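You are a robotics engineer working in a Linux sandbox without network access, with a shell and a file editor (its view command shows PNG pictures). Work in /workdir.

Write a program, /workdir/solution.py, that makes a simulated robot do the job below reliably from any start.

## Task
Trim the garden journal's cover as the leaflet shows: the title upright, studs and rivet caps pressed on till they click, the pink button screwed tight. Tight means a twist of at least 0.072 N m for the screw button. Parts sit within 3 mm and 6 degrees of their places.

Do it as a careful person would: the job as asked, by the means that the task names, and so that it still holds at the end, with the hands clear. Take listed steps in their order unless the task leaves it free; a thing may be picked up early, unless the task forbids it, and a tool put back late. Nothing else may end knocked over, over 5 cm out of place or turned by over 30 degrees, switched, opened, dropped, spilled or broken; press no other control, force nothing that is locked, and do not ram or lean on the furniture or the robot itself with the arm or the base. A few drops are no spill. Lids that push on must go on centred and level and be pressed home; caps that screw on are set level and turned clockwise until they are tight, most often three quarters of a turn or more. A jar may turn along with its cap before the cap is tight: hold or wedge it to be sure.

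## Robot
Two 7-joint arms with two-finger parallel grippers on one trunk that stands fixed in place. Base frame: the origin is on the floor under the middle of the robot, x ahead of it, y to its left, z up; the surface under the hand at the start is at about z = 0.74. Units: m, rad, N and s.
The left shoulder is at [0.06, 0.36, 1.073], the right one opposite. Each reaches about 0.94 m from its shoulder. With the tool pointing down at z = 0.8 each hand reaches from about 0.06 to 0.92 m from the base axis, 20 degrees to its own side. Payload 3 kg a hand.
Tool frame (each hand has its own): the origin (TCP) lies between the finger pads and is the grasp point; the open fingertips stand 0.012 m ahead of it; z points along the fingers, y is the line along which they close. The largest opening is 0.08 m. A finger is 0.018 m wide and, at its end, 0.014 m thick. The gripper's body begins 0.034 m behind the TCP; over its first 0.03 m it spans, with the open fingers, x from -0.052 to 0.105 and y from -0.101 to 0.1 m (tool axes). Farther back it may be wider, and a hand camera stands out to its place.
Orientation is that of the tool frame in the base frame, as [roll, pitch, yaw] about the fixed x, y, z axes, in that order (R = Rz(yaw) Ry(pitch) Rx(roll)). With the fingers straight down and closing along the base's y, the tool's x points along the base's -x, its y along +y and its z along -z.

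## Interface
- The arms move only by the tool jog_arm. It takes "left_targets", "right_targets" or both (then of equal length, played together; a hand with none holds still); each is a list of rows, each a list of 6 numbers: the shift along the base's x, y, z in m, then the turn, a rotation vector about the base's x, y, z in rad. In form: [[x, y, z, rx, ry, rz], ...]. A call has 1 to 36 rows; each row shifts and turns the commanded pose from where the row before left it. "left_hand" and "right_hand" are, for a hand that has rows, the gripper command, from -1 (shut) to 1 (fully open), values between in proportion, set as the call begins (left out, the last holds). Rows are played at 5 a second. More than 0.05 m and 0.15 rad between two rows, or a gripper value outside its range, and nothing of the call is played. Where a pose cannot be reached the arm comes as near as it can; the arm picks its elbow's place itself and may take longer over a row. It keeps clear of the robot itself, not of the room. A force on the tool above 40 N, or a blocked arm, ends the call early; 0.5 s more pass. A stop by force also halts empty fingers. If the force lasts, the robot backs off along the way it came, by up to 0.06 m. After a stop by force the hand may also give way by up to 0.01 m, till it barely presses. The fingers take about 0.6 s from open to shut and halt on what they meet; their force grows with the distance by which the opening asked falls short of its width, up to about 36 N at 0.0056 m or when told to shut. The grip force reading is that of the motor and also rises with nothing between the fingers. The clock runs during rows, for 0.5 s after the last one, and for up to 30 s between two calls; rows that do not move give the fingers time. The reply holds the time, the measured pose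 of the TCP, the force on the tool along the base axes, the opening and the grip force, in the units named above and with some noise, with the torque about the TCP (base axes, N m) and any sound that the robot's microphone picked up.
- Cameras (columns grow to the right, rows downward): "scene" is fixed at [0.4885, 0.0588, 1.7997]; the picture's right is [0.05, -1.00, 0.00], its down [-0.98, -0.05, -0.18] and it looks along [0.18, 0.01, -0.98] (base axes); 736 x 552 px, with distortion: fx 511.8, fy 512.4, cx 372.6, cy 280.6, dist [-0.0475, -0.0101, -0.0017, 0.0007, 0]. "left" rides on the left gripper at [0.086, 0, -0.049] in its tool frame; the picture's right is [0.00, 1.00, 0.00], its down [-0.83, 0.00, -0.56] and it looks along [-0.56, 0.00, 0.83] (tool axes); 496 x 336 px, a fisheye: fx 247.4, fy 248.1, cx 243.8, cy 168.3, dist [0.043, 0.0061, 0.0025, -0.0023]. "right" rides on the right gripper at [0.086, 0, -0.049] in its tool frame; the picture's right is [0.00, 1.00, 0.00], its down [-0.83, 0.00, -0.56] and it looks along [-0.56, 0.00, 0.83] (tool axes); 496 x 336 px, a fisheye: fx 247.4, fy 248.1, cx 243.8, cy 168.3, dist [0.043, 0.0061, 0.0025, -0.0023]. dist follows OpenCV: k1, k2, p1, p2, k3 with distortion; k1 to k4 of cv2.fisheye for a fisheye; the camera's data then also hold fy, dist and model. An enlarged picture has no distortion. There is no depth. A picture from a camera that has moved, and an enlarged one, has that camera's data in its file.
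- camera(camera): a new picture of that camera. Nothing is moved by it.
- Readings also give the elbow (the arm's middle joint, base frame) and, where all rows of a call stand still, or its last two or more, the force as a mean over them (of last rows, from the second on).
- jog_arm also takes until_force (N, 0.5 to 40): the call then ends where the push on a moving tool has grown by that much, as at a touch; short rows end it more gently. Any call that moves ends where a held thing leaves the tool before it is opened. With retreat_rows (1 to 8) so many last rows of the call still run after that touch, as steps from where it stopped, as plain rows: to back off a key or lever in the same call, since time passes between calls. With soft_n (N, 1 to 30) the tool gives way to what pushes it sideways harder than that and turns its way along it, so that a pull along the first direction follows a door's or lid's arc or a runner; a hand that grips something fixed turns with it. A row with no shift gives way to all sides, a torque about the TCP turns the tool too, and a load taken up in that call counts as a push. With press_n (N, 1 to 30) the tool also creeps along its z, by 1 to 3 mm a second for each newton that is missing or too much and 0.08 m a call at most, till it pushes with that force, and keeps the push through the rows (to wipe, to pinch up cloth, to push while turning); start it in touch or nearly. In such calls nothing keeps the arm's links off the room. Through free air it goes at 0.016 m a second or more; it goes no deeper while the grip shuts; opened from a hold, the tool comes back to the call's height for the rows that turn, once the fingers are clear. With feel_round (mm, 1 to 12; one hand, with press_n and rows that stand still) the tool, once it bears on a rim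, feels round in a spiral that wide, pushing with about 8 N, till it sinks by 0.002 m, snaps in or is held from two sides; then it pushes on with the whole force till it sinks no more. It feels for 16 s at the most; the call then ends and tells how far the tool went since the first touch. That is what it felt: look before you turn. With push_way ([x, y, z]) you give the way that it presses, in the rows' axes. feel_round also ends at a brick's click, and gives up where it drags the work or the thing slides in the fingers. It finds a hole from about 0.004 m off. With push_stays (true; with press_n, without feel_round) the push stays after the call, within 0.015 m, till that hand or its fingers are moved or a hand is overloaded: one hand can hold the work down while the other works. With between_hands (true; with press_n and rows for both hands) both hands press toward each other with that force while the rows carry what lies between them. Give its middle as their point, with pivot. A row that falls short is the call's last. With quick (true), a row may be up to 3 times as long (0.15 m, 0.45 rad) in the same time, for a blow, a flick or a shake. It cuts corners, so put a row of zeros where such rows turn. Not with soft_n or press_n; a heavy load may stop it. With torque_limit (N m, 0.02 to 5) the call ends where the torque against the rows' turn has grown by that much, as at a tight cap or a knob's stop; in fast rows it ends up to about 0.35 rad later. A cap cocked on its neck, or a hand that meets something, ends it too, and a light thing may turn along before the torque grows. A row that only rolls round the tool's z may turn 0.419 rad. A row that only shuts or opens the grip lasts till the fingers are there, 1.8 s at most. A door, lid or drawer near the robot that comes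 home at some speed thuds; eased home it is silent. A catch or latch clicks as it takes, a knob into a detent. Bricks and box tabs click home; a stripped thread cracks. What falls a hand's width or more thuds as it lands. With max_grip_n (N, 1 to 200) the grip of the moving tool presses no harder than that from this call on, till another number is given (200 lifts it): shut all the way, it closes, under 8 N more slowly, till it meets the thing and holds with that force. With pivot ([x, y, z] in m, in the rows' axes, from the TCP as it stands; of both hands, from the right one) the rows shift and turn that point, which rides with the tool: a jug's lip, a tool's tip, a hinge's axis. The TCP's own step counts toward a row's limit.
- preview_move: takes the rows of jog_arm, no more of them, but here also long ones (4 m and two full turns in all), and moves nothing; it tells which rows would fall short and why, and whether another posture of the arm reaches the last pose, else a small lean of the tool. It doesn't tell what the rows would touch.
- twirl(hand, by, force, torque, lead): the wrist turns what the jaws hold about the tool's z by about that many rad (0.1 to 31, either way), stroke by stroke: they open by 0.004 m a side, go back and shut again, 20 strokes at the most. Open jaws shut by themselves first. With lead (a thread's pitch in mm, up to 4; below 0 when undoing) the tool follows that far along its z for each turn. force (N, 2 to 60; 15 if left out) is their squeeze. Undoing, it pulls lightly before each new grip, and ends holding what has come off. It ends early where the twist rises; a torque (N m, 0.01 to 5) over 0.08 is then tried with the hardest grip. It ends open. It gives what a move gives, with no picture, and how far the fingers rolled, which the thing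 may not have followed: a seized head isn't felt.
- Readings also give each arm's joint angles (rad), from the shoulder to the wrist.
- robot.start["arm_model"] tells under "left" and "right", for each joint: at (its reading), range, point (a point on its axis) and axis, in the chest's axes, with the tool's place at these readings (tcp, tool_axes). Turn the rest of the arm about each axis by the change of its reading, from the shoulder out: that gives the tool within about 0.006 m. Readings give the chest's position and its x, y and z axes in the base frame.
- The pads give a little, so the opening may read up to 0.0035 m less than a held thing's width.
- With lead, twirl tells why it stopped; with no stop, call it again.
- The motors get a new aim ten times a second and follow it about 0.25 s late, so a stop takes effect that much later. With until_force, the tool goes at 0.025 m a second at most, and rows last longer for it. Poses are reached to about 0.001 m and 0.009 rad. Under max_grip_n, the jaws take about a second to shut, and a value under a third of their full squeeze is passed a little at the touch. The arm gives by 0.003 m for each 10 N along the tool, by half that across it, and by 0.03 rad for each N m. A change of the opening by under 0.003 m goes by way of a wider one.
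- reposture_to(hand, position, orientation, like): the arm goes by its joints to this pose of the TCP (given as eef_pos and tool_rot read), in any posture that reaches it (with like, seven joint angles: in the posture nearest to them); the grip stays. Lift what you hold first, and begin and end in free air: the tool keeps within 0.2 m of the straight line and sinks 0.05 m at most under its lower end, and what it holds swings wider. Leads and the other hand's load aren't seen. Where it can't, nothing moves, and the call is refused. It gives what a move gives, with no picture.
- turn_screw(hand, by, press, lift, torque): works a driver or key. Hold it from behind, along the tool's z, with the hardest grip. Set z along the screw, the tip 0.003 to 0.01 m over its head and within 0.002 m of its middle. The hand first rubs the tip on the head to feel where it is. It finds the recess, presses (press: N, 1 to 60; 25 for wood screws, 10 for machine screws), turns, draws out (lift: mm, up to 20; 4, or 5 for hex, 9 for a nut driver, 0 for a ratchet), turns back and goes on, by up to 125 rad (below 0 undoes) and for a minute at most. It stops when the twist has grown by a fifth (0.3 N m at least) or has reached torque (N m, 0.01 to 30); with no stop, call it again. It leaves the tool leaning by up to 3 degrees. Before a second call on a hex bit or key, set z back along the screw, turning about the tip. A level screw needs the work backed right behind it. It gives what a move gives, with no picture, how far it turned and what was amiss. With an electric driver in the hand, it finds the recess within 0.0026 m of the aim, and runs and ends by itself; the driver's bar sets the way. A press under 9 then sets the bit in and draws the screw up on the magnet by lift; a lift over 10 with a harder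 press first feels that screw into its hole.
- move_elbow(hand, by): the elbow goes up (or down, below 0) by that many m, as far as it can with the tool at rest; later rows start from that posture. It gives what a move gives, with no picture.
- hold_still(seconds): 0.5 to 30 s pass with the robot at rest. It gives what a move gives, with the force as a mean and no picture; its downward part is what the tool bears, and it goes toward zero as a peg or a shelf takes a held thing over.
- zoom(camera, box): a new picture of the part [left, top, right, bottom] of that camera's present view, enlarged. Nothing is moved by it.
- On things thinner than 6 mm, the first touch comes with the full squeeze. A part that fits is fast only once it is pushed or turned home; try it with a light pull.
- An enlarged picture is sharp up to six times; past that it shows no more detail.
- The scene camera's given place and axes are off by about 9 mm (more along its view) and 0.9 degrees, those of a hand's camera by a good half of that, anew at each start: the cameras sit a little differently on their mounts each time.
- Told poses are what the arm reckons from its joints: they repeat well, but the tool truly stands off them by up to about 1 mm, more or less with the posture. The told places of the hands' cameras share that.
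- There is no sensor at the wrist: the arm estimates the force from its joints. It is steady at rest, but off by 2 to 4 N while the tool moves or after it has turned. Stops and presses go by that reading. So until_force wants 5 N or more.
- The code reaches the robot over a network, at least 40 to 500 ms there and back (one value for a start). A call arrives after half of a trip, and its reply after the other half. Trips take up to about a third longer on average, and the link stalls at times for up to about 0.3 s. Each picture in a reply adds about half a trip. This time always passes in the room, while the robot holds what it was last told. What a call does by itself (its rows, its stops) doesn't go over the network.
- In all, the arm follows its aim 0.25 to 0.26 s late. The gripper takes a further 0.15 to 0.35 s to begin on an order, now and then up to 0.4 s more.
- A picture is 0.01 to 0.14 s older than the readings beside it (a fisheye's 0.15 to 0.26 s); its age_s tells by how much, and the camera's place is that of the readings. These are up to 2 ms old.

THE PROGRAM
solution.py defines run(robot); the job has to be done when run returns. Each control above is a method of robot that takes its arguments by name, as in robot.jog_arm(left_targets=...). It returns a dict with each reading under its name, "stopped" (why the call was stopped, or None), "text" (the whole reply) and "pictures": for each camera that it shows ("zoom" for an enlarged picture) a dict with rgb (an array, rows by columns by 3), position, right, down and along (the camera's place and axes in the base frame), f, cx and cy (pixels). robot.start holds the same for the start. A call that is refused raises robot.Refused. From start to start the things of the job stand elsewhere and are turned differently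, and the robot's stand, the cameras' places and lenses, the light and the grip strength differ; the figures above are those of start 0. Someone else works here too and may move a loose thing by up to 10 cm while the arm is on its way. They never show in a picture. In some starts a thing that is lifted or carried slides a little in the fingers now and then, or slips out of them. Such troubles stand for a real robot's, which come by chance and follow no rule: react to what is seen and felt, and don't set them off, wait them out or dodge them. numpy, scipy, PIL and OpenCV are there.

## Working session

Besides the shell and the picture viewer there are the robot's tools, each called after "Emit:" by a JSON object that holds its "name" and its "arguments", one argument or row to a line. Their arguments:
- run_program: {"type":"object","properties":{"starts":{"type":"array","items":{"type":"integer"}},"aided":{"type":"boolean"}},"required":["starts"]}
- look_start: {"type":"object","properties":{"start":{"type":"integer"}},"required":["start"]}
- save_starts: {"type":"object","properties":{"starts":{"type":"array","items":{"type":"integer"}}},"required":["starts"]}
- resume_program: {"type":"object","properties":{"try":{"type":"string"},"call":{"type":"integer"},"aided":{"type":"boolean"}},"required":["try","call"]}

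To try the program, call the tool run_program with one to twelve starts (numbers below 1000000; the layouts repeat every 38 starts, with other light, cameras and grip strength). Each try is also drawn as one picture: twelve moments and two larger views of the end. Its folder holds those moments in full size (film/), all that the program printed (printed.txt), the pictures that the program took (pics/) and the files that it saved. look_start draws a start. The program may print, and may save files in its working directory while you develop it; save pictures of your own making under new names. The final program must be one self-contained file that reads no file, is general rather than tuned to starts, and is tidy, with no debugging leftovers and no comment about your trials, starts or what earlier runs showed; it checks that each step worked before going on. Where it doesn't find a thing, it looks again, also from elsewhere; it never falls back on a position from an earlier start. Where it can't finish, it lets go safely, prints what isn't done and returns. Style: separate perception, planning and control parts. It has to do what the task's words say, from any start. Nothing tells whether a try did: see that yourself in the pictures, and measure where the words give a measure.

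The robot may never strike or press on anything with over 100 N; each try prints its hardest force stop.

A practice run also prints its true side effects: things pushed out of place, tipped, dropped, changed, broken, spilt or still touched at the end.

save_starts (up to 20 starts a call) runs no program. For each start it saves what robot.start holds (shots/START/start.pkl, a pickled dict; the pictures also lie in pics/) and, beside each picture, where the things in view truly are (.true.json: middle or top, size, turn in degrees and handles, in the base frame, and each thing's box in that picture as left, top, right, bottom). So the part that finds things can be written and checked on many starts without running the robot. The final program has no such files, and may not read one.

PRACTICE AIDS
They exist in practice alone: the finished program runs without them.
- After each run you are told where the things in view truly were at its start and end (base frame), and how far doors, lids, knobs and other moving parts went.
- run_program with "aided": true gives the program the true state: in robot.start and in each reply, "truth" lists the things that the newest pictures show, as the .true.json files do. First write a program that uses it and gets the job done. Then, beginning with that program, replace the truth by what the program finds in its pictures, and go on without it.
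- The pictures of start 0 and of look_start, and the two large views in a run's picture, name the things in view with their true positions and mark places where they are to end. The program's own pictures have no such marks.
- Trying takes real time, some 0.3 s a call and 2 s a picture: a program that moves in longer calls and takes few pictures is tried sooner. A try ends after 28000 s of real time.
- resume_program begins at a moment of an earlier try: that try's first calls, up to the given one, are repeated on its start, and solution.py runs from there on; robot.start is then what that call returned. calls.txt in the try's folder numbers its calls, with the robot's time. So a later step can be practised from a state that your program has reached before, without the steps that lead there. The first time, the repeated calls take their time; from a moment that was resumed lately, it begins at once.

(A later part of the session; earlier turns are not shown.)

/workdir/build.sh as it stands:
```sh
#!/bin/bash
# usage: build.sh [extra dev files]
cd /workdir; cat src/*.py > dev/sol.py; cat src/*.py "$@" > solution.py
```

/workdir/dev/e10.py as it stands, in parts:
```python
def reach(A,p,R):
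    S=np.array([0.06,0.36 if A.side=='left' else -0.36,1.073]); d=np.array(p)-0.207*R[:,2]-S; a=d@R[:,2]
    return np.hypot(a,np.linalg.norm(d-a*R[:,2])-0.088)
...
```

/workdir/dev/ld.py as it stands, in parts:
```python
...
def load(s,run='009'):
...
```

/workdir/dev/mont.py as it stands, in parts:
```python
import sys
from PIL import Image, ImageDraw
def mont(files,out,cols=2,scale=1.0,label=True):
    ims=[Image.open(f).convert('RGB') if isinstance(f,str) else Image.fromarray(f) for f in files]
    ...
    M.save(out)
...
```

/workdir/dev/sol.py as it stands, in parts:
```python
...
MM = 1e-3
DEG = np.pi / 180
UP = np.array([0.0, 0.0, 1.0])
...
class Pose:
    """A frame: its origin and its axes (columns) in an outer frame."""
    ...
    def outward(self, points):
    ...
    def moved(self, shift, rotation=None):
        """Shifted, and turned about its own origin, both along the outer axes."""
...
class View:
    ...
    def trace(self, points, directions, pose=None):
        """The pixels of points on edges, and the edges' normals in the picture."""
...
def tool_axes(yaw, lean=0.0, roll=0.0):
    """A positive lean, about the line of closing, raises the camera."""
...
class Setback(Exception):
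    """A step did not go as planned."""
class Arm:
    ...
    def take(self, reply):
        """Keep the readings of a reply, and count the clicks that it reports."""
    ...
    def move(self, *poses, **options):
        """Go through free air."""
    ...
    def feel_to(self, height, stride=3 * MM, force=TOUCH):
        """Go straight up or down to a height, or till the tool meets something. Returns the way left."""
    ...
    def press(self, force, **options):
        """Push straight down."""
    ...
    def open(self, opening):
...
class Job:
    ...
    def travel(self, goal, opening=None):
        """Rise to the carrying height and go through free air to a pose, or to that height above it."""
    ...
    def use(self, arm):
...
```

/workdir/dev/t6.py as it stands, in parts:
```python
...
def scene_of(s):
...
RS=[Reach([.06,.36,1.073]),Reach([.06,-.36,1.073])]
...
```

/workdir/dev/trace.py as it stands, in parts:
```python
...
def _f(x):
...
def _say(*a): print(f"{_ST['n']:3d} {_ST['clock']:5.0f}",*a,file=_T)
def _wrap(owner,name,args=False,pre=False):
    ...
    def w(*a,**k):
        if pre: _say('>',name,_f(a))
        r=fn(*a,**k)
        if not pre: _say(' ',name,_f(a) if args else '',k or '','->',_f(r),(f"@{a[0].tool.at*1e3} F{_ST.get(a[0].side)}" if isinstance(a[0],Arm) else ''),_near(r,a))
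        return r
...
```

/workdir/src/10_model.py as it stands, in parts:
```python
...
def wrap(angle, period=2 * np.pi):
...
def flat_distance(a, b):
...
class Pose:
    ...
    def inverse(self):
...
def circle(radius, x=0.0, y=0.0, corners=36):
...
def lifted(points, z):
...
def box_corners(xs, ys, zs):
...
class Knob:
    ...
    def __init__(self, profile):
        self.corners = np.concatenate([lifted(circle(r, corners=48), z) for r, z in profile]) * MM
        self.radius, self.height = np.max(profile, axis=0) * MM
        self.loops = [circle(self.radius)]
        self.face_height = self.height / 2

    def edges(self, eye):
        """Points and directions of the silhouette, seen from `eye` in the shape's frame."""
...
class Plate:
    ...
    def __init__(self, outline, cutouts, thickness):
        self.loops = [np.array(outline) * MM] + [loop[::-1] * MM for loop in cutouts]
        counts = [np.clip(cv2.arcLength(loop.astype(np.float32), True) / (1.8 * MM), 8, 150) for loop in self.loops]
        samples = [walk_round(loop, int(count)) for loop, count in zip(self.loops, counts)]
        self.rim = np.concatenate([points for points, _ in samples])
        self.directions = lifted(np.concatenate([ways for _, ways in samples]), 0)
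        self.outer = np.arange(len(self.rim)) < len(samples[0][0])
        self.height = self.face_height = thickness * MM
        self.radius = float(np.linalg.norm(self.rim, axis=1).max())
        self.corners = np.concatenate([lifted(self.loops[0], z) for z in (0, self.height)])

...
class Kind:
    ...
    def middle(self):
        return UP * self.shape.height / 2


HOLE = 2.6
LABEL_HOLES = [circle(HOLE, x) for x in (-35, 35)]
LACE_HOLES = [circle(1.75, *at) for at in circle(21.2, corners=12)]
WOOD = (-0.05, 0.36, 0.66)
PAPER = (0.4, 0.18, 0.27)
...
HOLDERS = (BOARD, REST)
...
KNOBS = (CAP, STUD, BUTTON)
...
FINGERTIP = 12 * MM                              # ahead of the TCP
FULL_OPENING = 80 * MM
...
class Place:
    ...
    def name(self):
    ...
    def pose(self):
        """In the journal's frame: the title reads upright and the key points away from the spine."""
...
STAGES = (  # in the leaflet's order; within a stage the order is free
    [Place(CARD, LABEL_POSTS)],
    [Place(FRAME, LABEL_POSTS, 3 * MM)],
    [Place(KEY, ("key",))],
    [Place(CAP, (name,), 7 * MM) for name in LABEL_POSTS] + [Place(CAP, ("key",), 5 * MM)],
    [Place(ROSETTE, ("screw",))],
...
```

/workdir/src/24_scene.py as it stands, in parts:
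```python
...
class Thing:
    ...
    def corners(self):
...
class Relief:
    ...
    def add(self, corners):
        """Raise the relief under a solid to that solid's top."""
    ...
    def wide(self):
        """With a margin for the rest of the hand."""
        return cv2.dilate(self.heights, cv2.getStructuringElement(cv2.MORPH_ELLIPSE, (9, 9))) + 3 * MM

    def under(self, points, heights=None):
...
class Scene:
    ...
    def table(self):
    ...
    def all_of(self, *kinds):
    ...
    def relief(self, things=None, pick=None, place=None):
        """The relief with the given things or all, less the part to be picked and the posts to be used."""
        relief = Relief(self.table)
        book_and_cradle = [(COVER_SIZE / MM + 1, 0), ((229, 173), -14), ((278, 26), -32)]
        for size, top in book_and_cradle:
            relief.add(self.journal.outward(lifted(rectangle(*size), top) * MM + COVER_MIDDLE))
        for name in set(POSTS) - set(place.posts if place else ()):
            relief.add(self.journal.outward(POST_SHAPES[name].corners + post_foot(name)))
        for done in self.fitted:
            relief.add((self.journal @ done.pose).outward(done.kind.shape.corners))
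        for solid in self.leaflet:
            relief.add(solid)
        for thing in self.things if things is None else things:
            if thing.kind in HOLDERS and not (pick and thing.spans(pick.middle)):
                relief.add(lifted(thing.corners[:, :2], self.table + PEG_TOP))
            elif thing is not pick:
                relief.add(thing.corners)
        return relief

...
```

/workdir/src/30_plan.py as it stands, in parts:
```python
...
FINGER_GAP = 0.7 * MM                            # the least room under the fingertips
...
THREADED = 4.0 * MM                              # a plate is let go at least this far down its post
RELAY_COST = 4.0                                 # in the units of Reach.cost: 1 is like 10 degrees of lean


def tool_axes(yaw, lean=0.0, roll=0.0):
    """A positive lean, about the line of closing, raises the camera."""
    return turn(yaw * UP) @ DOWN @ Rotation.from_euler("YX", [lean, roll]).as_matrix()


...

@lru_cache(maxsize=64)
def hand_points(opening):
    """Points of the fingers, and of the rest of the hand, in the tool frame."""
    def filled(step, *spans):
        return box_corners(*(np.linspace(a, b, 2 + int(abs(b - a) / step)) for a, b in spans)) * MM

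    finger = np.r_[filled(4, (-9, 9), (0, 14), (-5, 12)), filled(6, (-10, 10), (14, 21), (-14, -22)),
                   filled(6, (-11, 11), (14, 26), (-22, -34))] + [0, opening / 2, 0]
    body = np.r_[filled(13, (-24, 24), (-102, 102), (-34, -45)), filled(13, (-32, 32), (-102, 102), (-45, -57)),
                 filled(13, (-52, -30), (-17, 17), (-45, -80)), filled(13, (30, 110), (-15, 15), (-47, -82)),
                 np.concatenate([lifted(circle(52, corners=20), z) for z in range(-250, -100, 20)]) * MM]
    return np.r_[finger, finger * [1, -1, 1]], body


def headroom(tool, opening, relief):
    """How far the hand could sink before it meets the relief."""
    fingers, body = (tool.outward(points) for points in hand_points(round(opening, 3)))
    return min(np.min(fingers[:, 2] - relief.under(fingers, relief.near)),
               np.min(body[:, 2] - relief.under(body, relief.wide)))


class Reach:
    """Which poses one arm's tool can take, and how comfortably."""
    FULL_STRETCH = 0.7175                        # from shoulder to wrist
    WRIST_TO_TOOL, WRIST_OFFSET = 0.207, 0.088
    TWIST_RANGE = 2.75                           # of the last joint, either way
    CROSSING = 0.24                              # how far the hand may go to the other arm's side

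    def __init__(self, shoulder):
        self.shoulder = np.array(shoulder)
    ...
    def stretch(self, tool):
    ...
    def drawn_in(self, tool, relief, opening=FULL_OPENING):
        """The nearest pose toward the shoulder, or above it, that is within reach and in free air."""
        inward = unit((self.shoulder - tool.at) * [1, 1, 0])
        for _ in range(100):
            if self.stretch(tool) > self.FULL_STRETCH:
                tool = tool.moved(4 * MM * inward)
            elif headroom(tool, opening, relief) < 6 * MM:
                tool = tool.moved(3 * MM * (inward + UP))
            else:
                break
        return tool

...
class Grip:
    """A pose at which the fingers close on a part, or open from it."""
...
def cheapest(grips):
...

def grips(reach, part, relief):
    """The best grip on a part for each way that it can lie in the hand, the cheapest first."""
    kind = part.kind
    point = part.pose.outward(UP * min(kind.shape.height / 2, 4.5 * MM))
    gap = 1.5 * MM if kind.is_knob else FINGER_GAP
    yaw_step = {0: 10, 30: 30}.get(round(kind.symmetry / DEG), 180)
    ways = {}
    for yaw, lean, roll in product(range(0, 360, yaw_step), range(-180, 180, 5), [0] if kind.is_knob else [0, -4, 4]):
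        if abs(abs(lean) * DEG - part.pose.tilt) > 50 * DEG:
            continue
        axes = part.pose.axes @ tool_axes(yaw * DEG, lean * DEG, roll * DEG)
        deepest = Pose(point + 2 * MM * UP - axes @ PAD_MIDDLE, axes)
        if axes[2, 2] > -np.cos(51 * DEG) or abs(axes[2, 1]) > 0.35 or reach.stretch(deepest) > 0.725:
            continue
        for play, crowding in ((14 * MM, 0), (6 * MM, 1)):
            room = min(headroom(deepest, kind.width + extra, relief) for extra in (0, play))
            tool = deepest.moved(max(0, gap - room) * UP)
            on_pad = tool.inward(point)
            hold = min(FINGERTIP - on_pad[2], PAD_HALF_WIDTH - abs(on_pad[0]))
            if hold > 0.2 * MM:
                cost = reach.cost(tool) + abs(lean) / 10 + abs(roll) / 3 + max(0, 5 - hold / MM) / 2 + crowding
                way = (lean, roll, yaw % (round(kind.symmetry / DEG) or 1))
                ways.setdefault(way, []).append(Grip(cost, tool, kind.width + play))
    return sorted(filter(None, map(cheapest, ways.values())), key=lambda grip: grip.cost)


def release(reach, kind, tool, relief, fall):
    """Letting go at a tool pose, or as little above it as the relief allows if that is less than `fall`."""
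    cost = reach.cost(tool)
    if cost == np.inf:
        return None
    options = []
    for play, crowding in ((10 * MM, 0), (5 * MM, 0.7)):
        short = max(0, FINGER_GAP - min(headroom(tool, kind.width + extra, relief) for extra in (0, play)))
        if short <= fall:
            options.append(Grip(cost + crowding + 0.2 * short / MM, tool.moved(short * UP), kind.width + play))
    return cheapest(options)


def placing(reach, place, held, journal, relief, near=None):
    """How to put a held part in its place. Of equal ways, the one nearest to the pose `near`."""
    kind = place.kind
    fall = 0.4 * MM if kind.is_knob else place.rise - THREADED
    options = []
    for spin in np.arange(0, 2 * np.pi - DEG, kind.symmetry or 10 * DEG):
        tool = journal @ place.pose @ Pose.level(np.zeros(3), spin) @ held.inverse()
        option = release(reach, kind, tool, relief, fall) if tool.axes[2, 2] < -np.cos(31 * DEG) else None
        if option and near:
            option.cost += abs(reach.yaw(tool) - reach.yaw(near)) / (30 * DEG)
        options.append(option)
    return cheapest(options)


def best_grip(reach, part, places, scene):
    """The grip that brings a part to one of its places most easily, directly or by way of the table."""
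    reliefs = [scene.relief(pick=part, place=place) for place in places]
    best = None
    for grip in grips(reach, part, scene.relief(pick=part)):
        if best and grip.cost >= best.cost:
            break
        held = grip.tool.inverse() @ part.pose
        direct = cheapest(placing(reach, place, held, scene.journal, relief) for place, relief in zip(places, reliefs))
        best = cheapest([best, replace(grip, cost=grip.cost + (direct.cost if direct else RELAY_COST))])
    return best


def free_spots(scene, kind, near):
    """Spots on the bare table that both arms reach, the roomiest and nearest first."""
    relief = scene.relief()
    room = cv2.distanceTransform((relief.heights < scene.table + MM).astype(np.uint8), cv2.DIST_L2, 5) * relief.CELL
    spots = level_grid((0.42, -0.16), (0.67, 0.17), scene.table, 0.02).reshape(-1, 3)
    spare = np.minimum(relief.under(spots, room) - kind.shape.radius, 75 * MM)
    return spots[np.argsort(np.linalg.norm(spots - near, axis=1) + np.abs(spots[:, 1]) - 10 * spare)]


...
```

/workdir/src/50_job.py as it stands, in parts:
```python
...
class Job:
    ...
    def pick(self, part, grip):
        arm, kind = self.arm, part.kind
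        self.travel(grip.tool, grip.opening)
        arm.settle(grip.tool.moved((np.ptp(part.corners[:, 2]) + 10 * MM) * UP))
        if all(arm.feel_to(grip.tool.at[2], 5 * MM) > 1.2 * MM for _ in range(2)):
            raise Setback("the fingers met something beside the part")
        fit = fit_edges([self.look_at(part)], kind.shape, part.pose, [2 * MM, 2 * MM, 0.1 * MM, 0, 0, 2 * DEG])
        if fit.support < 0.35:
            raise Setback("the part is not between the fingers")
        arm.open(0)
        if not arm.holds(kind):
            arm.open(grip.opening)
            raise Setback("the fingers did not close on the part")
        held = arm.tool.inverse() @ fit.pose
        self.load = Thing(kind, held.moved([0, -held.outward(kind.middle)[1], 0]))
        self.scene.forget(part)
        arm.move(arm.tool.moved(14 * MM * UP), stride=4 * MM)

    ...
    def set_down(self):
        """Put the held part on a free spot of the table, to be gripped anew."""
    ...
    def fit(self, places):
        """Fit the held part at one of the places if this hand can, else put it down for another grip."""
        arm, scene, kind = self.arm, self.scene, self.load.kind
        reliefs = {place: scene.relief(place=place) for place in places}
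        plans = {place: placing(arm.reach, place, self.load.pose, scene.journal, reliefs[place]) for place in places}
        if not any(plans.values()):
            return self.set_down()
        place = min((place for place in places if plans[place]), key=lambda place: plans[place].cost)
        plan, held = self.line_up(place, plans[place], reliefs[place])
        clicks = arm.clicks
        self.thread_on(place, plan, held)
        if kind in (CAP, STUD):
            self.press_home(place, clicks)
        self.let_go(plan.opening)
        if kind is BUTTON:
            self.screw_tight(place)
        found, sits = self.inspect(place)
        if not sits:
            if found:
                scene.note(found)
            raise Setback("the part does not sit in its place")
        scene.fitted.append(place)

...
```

Emit:
{"name": "run_program", "arguments": {
  "starts": [14],
  "aided": true
}}

```text
start 14: the program crashed; ended at 145 s after 67 calls; force stops 1, the hardest at 40 N; side effects: none; picture: runs/016_start14/film.png
truly, at the start (base frame, m): title card middle [0.76, 0.363, 0.758], turned -87.0 degrees; label frame middle [0.695, 0.36, 0.759], turned -87.0 degrees; lace rosette middle [0.621, 0.392, 0.759], turned -87.0 degrees; copper bezel middle [0.625, 0.309, 0.76], turned -87.0 degrees; key charm middle [0.693, -0.019, 0.759], turned -67.0 degrees; corner stud middle [0.481, 0.143, 0.746], turned -163.0 degrees; corner stud middle [0.508, 0.04, 0.746], turned -130.0 degrees; corner stud middle [0.606, -0.032, 0.746], turned 86.0 degrees; corner stud middle [0.634, -0.179, 0.746], turned -28.0 degrees; rivet cap middle [0.55, 0.057, 0.745], turned 83.0 degrees; rivet cap middle [0.587, -0.267, 0.745], turned 28.0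 degrees; rivet cap middle [0.738, -0.128, 0.745], turned 16.0 degrees; screw button middle [0.571, -0.084, 0.748], turned -139.0 degrees; peg board middle [0.687, 0.36, 0.751], turned -87.0 degrees; charm rest middle [0.693, -0.019, 0.751], turned -67.0 degrees; garden journal middle [0.69, 0.15, 0.774], turned -90.0 degrees
truly, at the end (base frame, m): title card middle [0.76, 0.363, 0.758], turned -87.0 degrees; label frame middle [0.695, 0.36, 0.759], turned -87.0 degrees; lace rosette middle [0.621, 0.392, 0.759], turned -87.0 degrees; copper bezel middle [0.625, 0.309, 0.76], turned -87.0 degrees; key charm middle [0.693, -0.019, 0.759], turned -67.0 degrees; corner stud middle [0.481, 0.143, 0.746], turned -163.0 degrees; corner stud middle [0.508, 0.04, 0.746], turned -130.0 degrees; corner stud middle [0.606, -0.032, 0.746], turned 86.0 degrees; corner stud middle [0.634, -0.179, 0.746], turned -28.0 degrees; rivet cap middle [0.55, 0.057, 0.745], turned 83.0 degrees; rivet cap middle [0.587, -0.267, 0.745], turned 28.0 degrees; rivet cap middle [0.738, -0.128, 0.745], turned 16.0 degrees; screw button middle [0.571, -0.084, 0.748], turned -139.0 degrees; charm rest middle [0.693, -0.019, 0.751], turned -67.0 degrees; garden journal middle [0.69, 0.15, 0.774], turned -90.0 degrees
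edge 0.35 [252. 350. 740.]
edge 0.45 [254. 450. 740.]
edge 0.55 [254. 550. 740.]
tip 0 0 0 TCP-table [ 50.4 550.4  12.4] down [  0.4  -0.1 100. ] [1.1, 0.3, 5.6] [-0.19, -0.15, 0.03]
side -90 0 0 TCP-table [-34.5 550.  -34.3] down [  0.2  -0.4 100. ] [0.6, -1.2, 5.1] [0.24, -0.39, -0.1]
side -90 10 0 TCP-table [-34.2 549.2 -31.4] down [-16.8  -0.4  98.6] [0.7, -1.0, 5.0] [-0.3, -0.32, -0.08]
side -90 20 0 TCP-table [-28.8 553.6  28.5] down [-19.3   2.1  98.1] [0.7, 1.5, 1.1] [-0.19, 0.02, -0.19]
side -90 30 0 TCP-table [-23.7 556.   24.5] down [-23.9   3.4  97.1] [1.4, 0.0, -1.8] [0.38, 0.23, 0.03]
side -90 40 0 TCP-table [-28.7 553.7 -24.5] down [-43.7   0.3  90. ] [0.1, 1.0, 5.4] [-0.14, -0.19, 0.0]
end -90 0 0 TCP-table [-62.5 551.5 -31.5] down [-16.7  -0.1  98.6] [0.8, 1.1, 5.1] [-0.41, -0.34, 0.07]
end -90 20 0 TCP-table [-62.  552.9 -30.9] down [-18.6   0.2  98.3] [-0.7, -0.3, 5.2] [-0.26, -0.31, -0.01]
box 0 0 0 TCP-table [-14.3 549.3 -29. ] down [  0.2  -0.  100. ] [-3.8, 1.4, 1.0] [-0.03, -0.02, 0.04]
Traceback (most recent call last):
  File "solution.py", line 1651, in run
    touch('box',edge-.014-lean*.0003,0,lean)
    ~~~~~^^^^^^^^^^^^^^^^^^^^^^^^^^^^^^^^^^^
  File "solution.py", line 1644, in touch
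    arm.move(arm.tool.moved(.03*UP))
    ~~~~~~~~^^^^^^^^^^^^^^^^^^^^^^^^
  File "solution.py", line 1239, in move
    raise Setback(stopped)
<run_path>.Setback: stopped in row 2 (left hand): the force on the tool passed its limit at 40 N (the readings are from after the stop); the commanded pose is now the measured one
```

```bash
cd /workdir; tail -8 runs/016_start14/calls.txt | cut -c1-300; ls runs/016_start14/film; python3 dev/mont.py v/a.png 2 0.7 $(ls runs/016_start14/film/* | tail -2)
```

```text
60 129.9 s jog_arm
61 131.6 s jog_arm
62 132.7 s jog_arm
63 136.1 s jog_arm
64 140.3 s jog_arm
65 142.7 s jog_arm
66 144.0 s hold_still
67 145.2 s jog_arm
00_0s.png
01_12s.png
02_29s.png
03_43s.png
04_55s.png
05_67s.png
06_73s.png
07_90s.png
08_102s.png
09_116s.png
10_132s.png
11_145s.png
```

View /workdir/v/a.png

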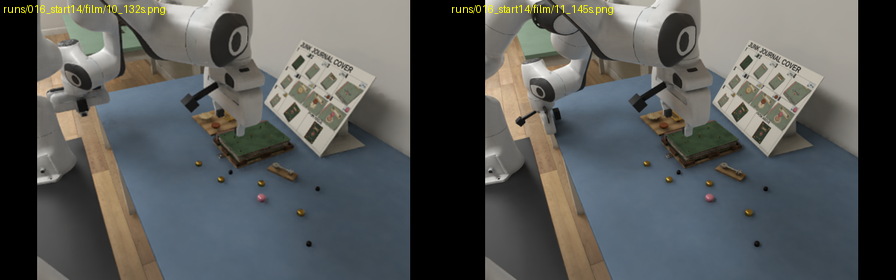

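```bash
cd /workdir; cat > dev/e11.py <<'E'

def run(robot):
    np.set_printoptions(precision=1,suppress=True,linewidth=200)
    job=Job(robot); job.use(job.arms[1]); job.use(job.arms[0]); arm=job.arm
    def touch(tag,x,y,yaw,lean,roll=0,op=0.0):
        ax=tool_axes(yaw*DEG,lean*DEG,roll*DEG)
        job.travel(Pose(np.array([x,y,0.8]),ax),op)
        arm.move(Pose(np.array([x,y,0.80]),ax))
        arm.feel_to(0.72,3*MM,6)
        arm.press(4,push_stays=True)
        r=robot.hold_still(seconds=0.5); arm.take(r)
        th=np.arccos(-arm.tool.axes[2,2])
        print(tag,yaw,lean,'TCP-table',(arm.tool.at-[0,0,.74])*1e3,'down',-arm.tool.axes[2]*100,r['left_ft_force'],r['left_torque'],'tip',round(arm.tool.outward([-.009,0,.012])[2]*1e3-740,1),'box',round(arm.tool.outward([-.052,0,-.045])[2]*1e3-782,1))
        arm.move(arm.tool.moved(.03*UP))
    for lean in (10,20,25,30,35,40):
        touch('box',.824,.179,-180,lean)
    for y in (.065,.058,.051,.044):
        touch('edge',.835,y,-180,30)
    for r in (10,20,30):
        touch('roll',.45,.35,0,0,r)
    for l in (-25,-35):
        touch('cam',.5,.35,0,l)
E
./build.sh dev/e11.py
```

```text
(no output)
```

Emit:
{"name": "run_program", "arguments": {
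  "starts": [14],
  "aided": true
}}

```text
start 14: the program ran to its end; ended at 222 s after 105 calls; force stops 1, the hardest at 40 N; side effects: none; picture: runs/017_start14/film.png
truly, at the start (base frame, m): title card middle [0.76, 0.363, 0.758], turned -87.0 degrees; label frame middle [0.695, 0.36, 0.759], turned -87.0 degrees; lace rosette middle [0.621, 0.392, 0.759], turned -87.0 degrees; copper bezel middle [0.625, 0.309, 0.76], turned -87.0 degrees; key charm middle [0.693, -0.019, 0.759], turned -67.0 degrees; corner stud middle [0.481, 0.143, 0.746], turned -163.0 degrees; corner stud middle [0.508, 0.04, 0.746], turned -130.0 degrees; corner stud middle [0.606, -0.032, 0.746], turned 86.0 degrees; corner stud middle [0.634, -0.179, 0.746], turned -28.0 degrees; rivet cap middle [0.55, 0.057, 0.745], turned 83.0 degrees; rivet cap middle [0.587, -0.267, 0.745], turned 28.0 degrees; rivet cap middle [0.738, -0.128, 0.745], turned 16.0 degrees; screw button middle [0.571, -0.084, 0.748], turned -139.0 degrees; peg board middle [0.687, 0.36, 0.751], turned -87.0 degrees; charm rest middle [0.693, -0.019, 0.751], turned -67.0 degrees; garden journal middle [0.69, 0.15, 0.774], turned -90.0 degrees
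truly, at the end (base frame, m): title card middle [0.76, 0.363, 0.758], turned -87.0 degrees; label frame middle [0.695, 0.36, 0.759], turned -87.0 degrees; lace rosette middle [0.621, 0.392, 0.759], turned -87.0 degrees; copper bezel middle [0.625, 0.309, 0.76], turned -87.0 degrees; key charm middle [0.693, -0.019, 0.759], turned -67.0 degrees; corner stud middle [0.481, 0.143, 0.746], turned -163.0 degrees; corner stud middle [0.508, 0.04, 0.746], turned -130.0 degrees; corner stud middle [0.606, -0.032, 0.746], turned 86.0 degrees; corner stud middle [0.634, -0.179, 0.746], turned -28.0 degrees; rivet cap middle [0.55, 0.057, 0.745], turned 83.0 degrees; rivet cap middle [0.587, -0.267, 0.745], turned 28.0 degrees; rivet cap middle [0.738, -0.128, 0.745], turned 16.0 degrees; screw button middle [0.571, -0.084, 0.748], turned -139.0 degrees; peg board middle [0.687, 0.36, 0.751], turned -87.0 degrees; garden journal middle [0.69, 0.15, 0.774], turned -90.0 degrees; charm rest middle [0.693, -0.019, 0.751], turned -67.0 degrees
box -180 10 TCP-table [824.2 178.1  13.6] down [-17.2  -0.4  98.5] [-3.2, -0.5, 3.8] [0.1, 0.22, -0.15] tip 0.2 box 7.0
box -180 20 TCP-table [824.2 178.1  17. ] down [-33.9  -0.1  94.1] [0.9, -1.6, 4.2] [0.22, 0.36, -0.03] tip 2.7 box -0.3
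box -180 25 TCP-table [824.  179.   22.3] down [-41.6  -0.   90.9] [-2.1, 0.2, 4.7] [-0.09, 0.12, 0.05] tip 7.6 box -0.4
box -180 30 TCP-table [824.3 178.7  28.4] down [-49.9   0.3  86.7] [0.9, 0.7, 3.1] [-0.29, 0.24, -0.23] tip 13.5 box -0.5
box -180 35 TCP-table [824.3 179.5  34.3] down [-57.2  -0.   82. ] [-0.8, 2.6, 4.0] [-0.11, 0.12, -0.11] tip 19.3 box -0.5
box -180 40 TCP-table [823.4 178.8  40.5] down [-64.3  -0.6  76.6] [1.9, -0.2, 4.1] [0.0, 0.34, 0.03] tip 25.5 box -0.4
edge -180 30 TCP-table [834.6  65.2  28.2] down [-49.7   0.6  86.8] [-1.4, 3.1, 4.0] [-0.34, 0.09, -0.28] tip 13.3 box -0.6
edge -180 30 TCP-table [834.2  57.9  15. ] down [-50.1  -0.6  86.5] [-0.5, 1.6, 3.8] [-0.22, 0.22, -0.01] tip 0.1 box -14.1
edge -180 30 TCP-table [834.5  51.2  14.9] down [-50.   -0.3  86.6] [-3.7, 2.9, 4.3] [-0.28, 0.02, -0.06] tip 0.0 box -14.2
edge -180 30 TCP-table [835.7  43.2  15.1] down [-50.1   0.5  86.5] [-0.1, 1.3, 4.0] [0.0, 0.44, -0.16] tip 0.2 box -14.0
roll 0 0 TCP-table [450.2 350.2  14.5] down [-0.  17.1 98.5] [1.0, 1.2, 4.0] [-0.03, 0.1, 0.07] tip 2.7 box 16.8
roll 0 0 TCP-table [449.3 349.5  16.5] down [ 0.  34.1 94. ] [-1.0, -2.1, 3.8] [0.06, -0.24, -0.09] tip 5.2 box 16.8
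roll 0 0 TCP-table [449.5 349.8  17.6] down [-0.4 50.3 86.5] [0.0, -0.6, 5.6] [-0.12, 0.05, -0.25] tip 7.2 box 14.3
cam 0 -25 TCP-table [500.1 350.6  14.7] down [42.1 -0.3 90.7] [-0.9, 1.0, 3.7] [0.03, -0.06, 0.04] tip 7.6 box 35.4
cam 0 -35 TCP-table [499.6 350.2  15. ] down [57.4  0.3 81.9] [-0.9, 0.4, 3.2] [-0.24, -0.08, -0.08] tip 10.3 box 39.7
```

```bash
cd /workdir
python3 - <<'E'
import re
p='src/30_plan.py'; s=open(p).read()
a=s.index('@lru_cache(maxsize=64)\ndef hand_points'); b=s.index('class Reach')
s=s[:a]+'''@lru_cache(maxsize=64)
def hand_points(narrowest, widest):
    """Points (tool frame) of the fingers as they sweep between two openings, and of the rest of the hand."""
    def filled(step, *spans):
        return box_corners(*(np.linspace(a, b, 1 + int(np.ceil(abs(b - a) / step))) for a, b in spans)) * MM

    inner, outer = narrowest / MM / 2, widest / MM / 2
    finger = np.r_[filled(4.5, (-9, 9), (inner, outer + 14.5), (-5, 12)),
                   filled(6, (-10, 10), (inner + 14, outer + 21), (-14, -20)),
                   filled(6, (-11, 11), (inner + 14, outer + 26), (-22, -28))]
    body = np.r_[filled(8, (-15, 15), (-102, 102), (-34.5, -34.5)), filled(8, (-20, 20), (-102, 102), (-40, -40)),
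                 filled(8, (-24, 24), (-102, 102), (-55, -55)), filled(8, (-52, -30), (-16, 16), (-45.5, -80)),
                 filled(12, (30, 110), (-15, 15), (-47, -82)), filled(16, (-32, 32), (-102, 102), (-80, -112)),
                 np.concatenate([lifted(circle(52, corners=20), z) for z in range(-250, -100, 20)]) * MM]
    return np.r_[finger, finger * [1, -1, 1]], body


def headroom(tool, relief, *openings):
    """How far the hand could sink before it meets the relief, with the fingers anywhere between these openings."""
    fingers, body = map(tool.outward, hand_points(round(min(openings), 3), round(max(openings), 3)))
    return min(np.min(fingers[:, 2] - relief.under(fingers, relief.near)),
               np.min(body[:, 2] - relief.under(body, relief.wide)))


'''+s[b:]
s=s.replace("elif headroom(tool, opening, relief) < 6 * MM:","elif headroom(tool, relief, opening) < 12 * MM:")
s=s.replace('def tool_axes(yaw, lean=0.0, roll=0.0):','@lru_cache(maxsize=8192)\ndef tool_axes(yaw, lean=0.0, roll=0.0):')
a=s.index('def grips(reach'); b=s.index('def release(')
s=s[:a]+'''def spins(kind):
    """The turns about its axis that leave a part the same."""
    return np.arange(0, 2 * np.pi - DEG, kind.symmetry or 10 * DEG)


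def hold_on(kind, held):
    """How much of a held part's flank the pads cover."""
    return FINGERTIP - held.outward(kind.waist)[2] + kind.waist[2]


@lru_cache(maxsize=None)
def ways_to_grip(kind):
    """Cost, yaw, lean and roll against the part, and the part's place across and between the pads; cheapest first.

    A knob that stands off the middle is swept there by the closing fingers, which lengthens the reach.
    """
    yaws = (0, 180) if kind.symmetry > 4 else (0,)
    leans = {*range(-180, 180, 5), *np.arange(2.5, 25, 5)}
    farthest = (FULL_OPENING - kind.width) / MM / 2 - 3
    rolls, sweeps = ((0,), np.linspace(-farthest, farthest, 5)) if kind.is_knob else ((0, -4, 4), (0,))
    return sorted((abs(lean) / 10 + abs(roll) / 3 + abs(across) / 10 + 2 * bool(sweep) + abs(sweep) / 30,
                   yaw * DEG, lean * DEG, roll * DEG, across * MM, sweep * MM)
                  for yaw, lean, roll, across, sweep in product(yaws, leans, rolls, (0, -4, 4), sweeps))


def grip_at(reach, part, relief, axes, across, sweep):
    """The grip with these tool axes that goes as deep as is useful and as the relief allows, or None."""
    kind = part.kind
    waist = part.pose.outward(kind.waist)
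    deepest = Pose(waist - axes @ [across, sweep, FINGERTIP - (3 if kind.is_knob else 6.5) * MM], axes)
    if axes[2, 2] > -np.cos(51 * DEG) or abs(axes[2, 1]) > 0.35 or reach.stretch(deepest) > 0.722:
        return None
    ground_error = relief.under(waist) - part.corners[:, 2].min()
    gap = (1.5 if kind.is_knob else 0.5) * MM - (ground_error if abs(ground_error) < 3 * MM else 0)
    options = []
    for play, crowding in ((14 * MM, 0), (6 * MM, 1)):
        opening = min(kind.width + play + 2 * abs(sweep), FULL_OPENING)
        tool = deepest.moved(max(0, gap - headroom(deepest, relief, kind.width, opening)) * UP)
        hold = hold_on(kind, tool.inverse() @ part.pose)
        if hold > LEAST_HOLD:
            options.append(Grip(reach.cost(tool) + crowding + max(0, 5.5 - hold / MM) ** 2 / 3, tool, opening))
    return cheapest(options)


'''+s[b:]
s=s.replace("short = max(0, FINGER_GAP - min(headroom(tool, kind.width + extra, relief) for extra in (0, play)))","short = max(0, FINGER_GAP - headroom(tool, relief, kind.width, kind.width + play))")
s=s.replace("for spin in np.arange(0, 2 * np.pi - DEG, kind.symmetry or 10 * DEG):","for spin in spins(kind):")
a=s.index('def best_grip('); b=s.index('def free_spots(')
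s=s[:a]+'''def best_grip(reach, part, places, scene):
    """The grip that brings a part to one of its places most easily, directly or by way of the table."""
    kind, best = part.kind, None
    relief, *reliefs = (scene.relief(pick=part, place=place) for place in (None, *places))
    for cost, yaw, lean, roll, across, sweep in ways_to_grip(kind):
        if best and cost + (0 if places else RELAY_COST) >= best.cost:
            break
        if abs(abs(lean) - part.pose.tilt) > 50 * DEG:
            continue
        grip = cheapest(grip_at(reach, part, relief, part.pose.axes @ tool_axes(yaw + spin, lean, roll), across, sweep)
                        for spin in spins(kind))
        if grip and not (best and cost + grip.cost >= best.cost):
            held = grip.tool.inverse() @ part.pose
            firm = not kind.is_knob or hold_on(kind, held) > FIRM_HOLD + 0.5 * MM
            direct = firm and cheapest(placing(reach, place, held, scene.journal, at_place)
                                       for place, at_place in zip(places, reliefs))
            best = cheapest([best, replace(grip, cost=cost + grip.cost + (direct.cost if direct else RELAY_COST))])
    return best


'''+s[b:]
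s=s.replace("RELAY_COST = 4.0 ","LEAST_HOLD, FIRM_HOLD = 2 * MM, 3 * MM           # of a part's flank: to lift it, and to press it on\nRELAY_COST = 5.0 ")
open(p,'w').write(s)

p='src/10_model.py'; s=open(p).read()
s=s.replace("""        self.face_height = self.height / 2
""","""        self.face_height = self.height / 2
        self.flank = profile[-4][1] * MM
""")
s=s.replace("self.height = self.face_height = thickness * MM","self.height = self.face_height = self.flank = thickness * MM")
s=s.replace("self.flank = profile[-4][1] * MM","self.flank = max(z for r, z in profile if r * MM == self.radius) * MM")
s=s.replace("""        return UP * self.shape.height / 2
""","""        return UP * self.shape.height / 2

    @property
    def waist(self):
        \"\"\"The middle of the upright flank, where the fingers grip.\"\"\"
        return UP * self.shape.flank / 2
""")
open(p,'w').write(s)

p='src/24_scene.py'; s=open(p).read()
s=s.replace("cv2.getStructuringElement(cv2.MORPH_ELLIPSE, (9, 9))) + 3 * MM","np.ones((5, 5)))")
s=s.replace("""        for done in self.fitted:
            relief.add(""","""        for done in self.fitted:
            if not (place and done.posts == place.posts and done.kind.width < place.kind.width):
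                relief.add(""")
open(p,'w').write(s)
E
./build.sh; cd dev; cat > t8.py <<'E'
from t6 import *
for s in map(int,sys.argv[1:]):
    sc=scene_of(s)
    for t in sc.all_of(*KNOBS):
        d=min(flat_distance(t.middle,r.shoulder) for r in RS)
        if d<0.8: continue
        out=[]; t0=time.time()
        for tag,scn in (('late',replace(sc,fitted=[p for st in STAGES[:[x[0].kind for x in STAGES].index(t.kind)] for p in st])),('now',sc),('alone',replace(sc,things=sc.all_of(*HOLDERS)))):
            o=[(best_grip(r,t,[],scn),r) for r in RS]; o=[x for x in o if x[0]]
            if not o: out.append(tag+':NONE'); continue
            g,r=min(o,key=lambda x:x[0].cost); h=g.tool.inverse()@t.pose
            out.append(f"{tag}:{'LR'[int(r.side<0)]} c{g.cost-RELAY_COST:.1f} l{180-g.tool.tilt/DEG:.0f} y{wrap(r.yaw(g.tool)+np.pi)/DEG:.0f} h{hold_on(t.kind,h)/MM:.1f} s{h.at[1]/MM:.0f}")
        print(s,t.kind.name[-4:],f'{d:.3f}',' | '.join(out),round(time.time()-t0))
E
python3 t8.py 0 1 2 3 4 6 7 & python3 t8.py 10 11 12 13 15 17 18; wait
```

```text
0 stud 0.804 late:R c1.3 l10 y-169 h5.0 s0 | now:R c1.3 l10 y-169 h5.0 s0 | alone:R c1.3 l10 y-169 h5.0 s0 2
0  cap 0.838 late:L c3.6 l20 y174 h4.6 s0 | now:L c3.6 l20 y174 h4.6 s0 | alone:L c3.6 l20 y174 h4.6 s0 2
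1  cap 0.831 late:R c3.0 l20 y-150 h4.9 s-0 | now:R c3.0 l20 y-150 h4.9 s-0 | alone:R c3.0 l20 y-150 h4.9 s-0 1
2 stud 0.829 late:R c2.7 l20 y-160 h5.1 s-0 | now:R c2.7 l20 y-160 h5.1 s-0 | alone:R c2.7 l20 y-160 h5.1 s-0 1
2  cap 0.828 late:L c3.3 l12 y-11 h4.5 s0 | now:L c3.3 l12 y-11 h4.5 s0 | alone:L c3.3 l12 y-11 h4.5 s0 2
3  cap 0.860 late:R c4.7 l25 y-156 h4.7 s0 | now:R c4.7 l25 y-156 h4.7 s0 | alone:R c4.7 l25 y-156 h4.7 s0 2
3 tton 0.883 late:NONE | now:NONE | alone:NONE 3
4 stud 0.810 late:R c1.7 l10 y-159 h5.0 s0 | now:R c1.7 l10 y-159 h5.0 s0 | alone:R c1.7 l10 y-159 h5.0 s0 1
6 stud 0.811 late:L c1.7 l10 y157 h5.0 s0 | now:L c1.7 l10 y157 h5.0 s0 | alone:L c1.7 l10 y157 h5.0 s0 1
7 stud 0.825 late:R c2.5 l20 y-151 h5.1 s0 | now:R c2.5 l20 y-151 h5.1 s0 | alone:R c2.5 l20 y-151 h5.1 s0 2
7  cap 0.834 late:R c3.1 l20 y-155 h4.9 s0 | now:R c3.1 l20 y-155 h4.9 s0 | alone:R c3.1 l20 y-155 h4.9 s0 1
10 stud 0.825 late:L c2.6 l15 y165 h4.4 s0 | now:L c2.6 l15 y165 h4.4 s0 | alone:L c2.6 l15 y165 h4.4 s0 1
10  cap 0.818 late:R c2.2 l15 y-152 h4.2 s0 | now:R c2.2 l15 y-152 h4.2 s0 | alone:R c2.2 l15 y-152 h4.2 s0 2
11  cap 0.833 late:L c4.2 l17 y19 h4.9 s0 | now:L c4.2 l17 y19 h4.9 s0 | alone:L c4.2 l17 y19 h4.9 s0 4
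12 stud 0.823 late:R c2.7 l15 y-160 h5.4 s0 | now:R c2.7 l15 y-160 h5.4 s0 | alone:R c2.7 l15 y-160 h5.4 s0 3
13  cap 0.867 late:R c5.1 l30 y-159 h4.6 s0 | now:R c5.1 l30 y-159 h4.6 s0 | alone:R c5.1 l30 y-159 h4.6 s0 2
15 stud 0.885 late:R c9.1 l35 y-13 h4.7 s-27 | now:R c9.1 l35 y-13 h4.7 s-27 | alone:R c9.1 l35 y-13 h4.7 s-27 3
15 stud 0.820 late:R c2.2 l15 y-167 h4.4 s0 | now:R c2.2 l15 y-167 h4.4 s0 | alone:R c2.2 l15 y-167 h4.4 s0 1
15  cap 0.856 late:R c9.3 l22 y43 h2.1 s0 | now:R c9.3 l22 y43 h2.1 s0 | alone:R c9.3 l22 y43 h2.1 s0 6
17 stud 0.835 late:L c3.1 l25 y-178 h4.9 s-0 | now:L c3.1 l25 y-178 h4.9 s-0 | alone:L c3.1 l25 y-178 h4.9 s-0 1
17 tton 0.842 late:R c2.8 l25 y-150 h5.6 s0 | now:R c2.8 l25 y-150 h5.6 s0 | alone:R c2.8 l25 y-150 h5.6 s0 1
18  cap 0.868 late:R c5.1 l30 y-165 h4.6 s0 | now:R c5.1 l30 y-165 h4.6 s0 | alone:R c5.1 l30 y-165 h4.6 s0 2
```

```bash
cd /workdir; python3 - <<'E'
p='src/50_job.py'; s=open(p).read()
s=s.replace("""        if all(arm.feel_to(grip.tool.at[2], 5 * MM) > 1.2 * MM for _ in range(2)):
            raise Setback("the fingers met something beside the part")
""","""        spare = hold_on(kind, grip.tool.inverse() @ part.pose) - FIRM_HOLD
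        beyond = 3 * MM if spare < 0.5 * MM else 0      # for a shallow grip, go on down to the touch
        if all(arm.feel_to(grip.tool.at[2] - beyond, 5 * MM) > beyond + max(spare, 1.5 * MM) for _ in range(2)):
            raise Setback("the hand met something beside the part")
""")
s=s.replace("""        if not any(plans.values()):
            return self.set_down()""","""        if not any(plans.values()) or (kind.is_knob and hold_on(kind, self.load.pose) < FIRM_HOLD):
            return self.set_down()""")
open(p,'w').write(s)
p='dev/trace.py'; s=open(p).read()
s=s.replace("""        if not pre: _say(""","""        if name=='refine_journal':
            if a[3]<.01: _say('  journal',_f(r[0]),len(r[1]))
        elif name=='best_grip': pass
        elif name=='inspect' and r[1]: pass
        elif not pre: _say(""")
s=s.replace("if pre: _say('>',name,_f(a))","if pre: _say('>',name,_f(a[-1:] if name=='pick' else a))")
open(p,'w').write(s)
E
./build.sh dev/trace.py
```

```text
(no output)
```

Emit:
{"name": "run_program", "arguments": {
  "starts": [14],
  "aided": true
}}

```text
start 14: the program crashed; ended at 1713 s after 747 calls; force stops 19, the hardest at 54 N; side effects: jj book is still touched; jj stud2 is still touched; picture: runs/018_start14/film.png
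truly, at the start (base frame, m): title card middle [0.76, 0.363, 0.758], turned -87.0 degrees; label frame middle [0.695, 0.36, 0.759], turned -87.0 degrees; lace rosette middle [0.621, 0.392, 0.759], turned -87.0 degrees; copper bezel middle [0.625, 0.309, 0.76], turned -87.0 degrees; key charm middle [0.693, -0.019, 0.759], turned -67.0 degrees; corner stud middle [0.481, 0.143, 0.746], turned -163.0 degrees; corner stud middle [0.508, 0.04, 0.746], turned -130.0 degrees; corner stud middle [0.606, -0.032, 0.746], turned 86.0 degrees; corner stud middle [0.634, -0.179, 0.746], turned -28.0 degrees; rivet cap middle [0.55, 0.057, 0.745], turned 83.0 degrees; rivet cap middle [0.587, -0.267, 0.745], turned 28.0 degrees; rivet cap middle [0.738, -0.128, 0.745], turned 16.0 degrees; screw button middle [0.571, -0.084, 0.748], turned -139.0 degrees; peg board middle [0.687, 0.36, 0.751], turned -87.0 degrees; charm rest middle [0.693, -0.019, 0.751], turned -67.0 degrees; garden journal middle [0.69, 0.15, 0.774], turned -90.0 degrees
truly, at the end (base frame, m): title card middle [0.641, 0.039, 0.798], turned -89.0 degrees; label frame middle [0.64, 0.039, 0.802], turned -89.0 degrees; lace rosette middle [0.583, 0.038, 0.793], turned -88.0 degrees; copper bezel middle [0.582, 0.038, 0.798], turned -93.0 degrees; key charm middle [0.53, 0.036, 0.789], turned -87.0 degrees; corner stud middle [0.481, 0.143, 0.746], turned -163.0 degrees; corner stud middle [0.677, -0.014, 0.799], turned -119.0 degrees; corner stud middle [0.502, 0.0, 0.793], turned 70.0 degrees; corner stud middle [0.507, 0.09, 0.798], turned 64.0 degrees; rivet cap middle [0.639, 0.073, 0.814], turned 136.0 degrees; rivet cap middle [0.528, 0.061, 0.8], turned 70.0 degrees; rivet cap middle [0.641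, 0.004, 0.805], turned -2.0 degrees; screw button middle [0.581, 0.037, 0.809], turned -121.0 degrees; garden journal middle [0.593, 0.045, 0.785], turned -89.0 degrees; charm rest middle [0.7, -0.016, 0.751], turned -67.0 degrees; peg board middle [0.687, 0.36, 0.751], turned -87.0 degrees
the stop); the commanded pose is now the measured one
corner stud: stopped in row 5 (left hand): the force on the tool passed its limit at 44 N (the readings are from after the stop); the commanded pose is now the measured one
corner stud: stopped in row 4 (left hand): the force on the tool passed its limit at 53 N (the readings are from after the stop); the commanded pose is now the measured one
corner stud: stopped in row 4 (left hand): the force on the tool passed its limit at 40 N (the readings are from after the stop); the commanded pose is now the measured one
corner stud: stopped in row 4 (left hand): the force on the tool passed its limit at 40 N (the readings are from after the stop); the commanded pose is now the measured one
corner stud: stopped in row 5 (left hand): the force on the tool passed its limit at 43 N (the readings are from after the stop); the commanded pose is now the measured one
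corner stud: stopped in row 4 (left hand): the force on the tool passed its limit at 52 N (the readings are from after the stop); the commanded pose is now the measured one
corner stud: stopped in row 4 (left hand): the force on the tool passed its limit at 46 N (the readings are from after the stop); the commanded pose is now the measured one
corner stud: stopped in row 5 (left hand): the force on the tool passed its limit at 43 N (the readings are from after the stop); the commanded pose is now the measured one
Traceback (most recent call last):
  File "solution.py", line 1729, in run
    try: _run(_Robot(robot))
         ~~~~^^^^^^^^^^^^^^^
  File "solution.py", line 1664, in run
    Job(robot).run()
    ~~~~~~~~~~~~~~^^
  File "solution.py", line 1657, in run
    self.recover()
    ~~~~~~~~~~~~^^
  File "solution.py", line 1636, in recover
    self.set_down()
    ~~~~~~~~~~~~~^^
  File "solution.py", line 1687, in w
    r=fn(*a,**k)
  File "solution.py", line 1507, in set_down
    arm.move(plan.tool.moved(25 * MM * UP), stride=25 * MM)
    ~~~~~~~~^^^^^^^^^^^^^^^^^^^^^^^^^^^^^^^^^^^^^^^^^^^^^^^
  File "solution.py", line 1276, in move
    raise Setback(stopped)
<run_path>.Setback: stopped in row 5 (left hand): the force on the tool passed its limit at 43 N (the readings are from after the stop); the commanded pose is now the measured one
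```

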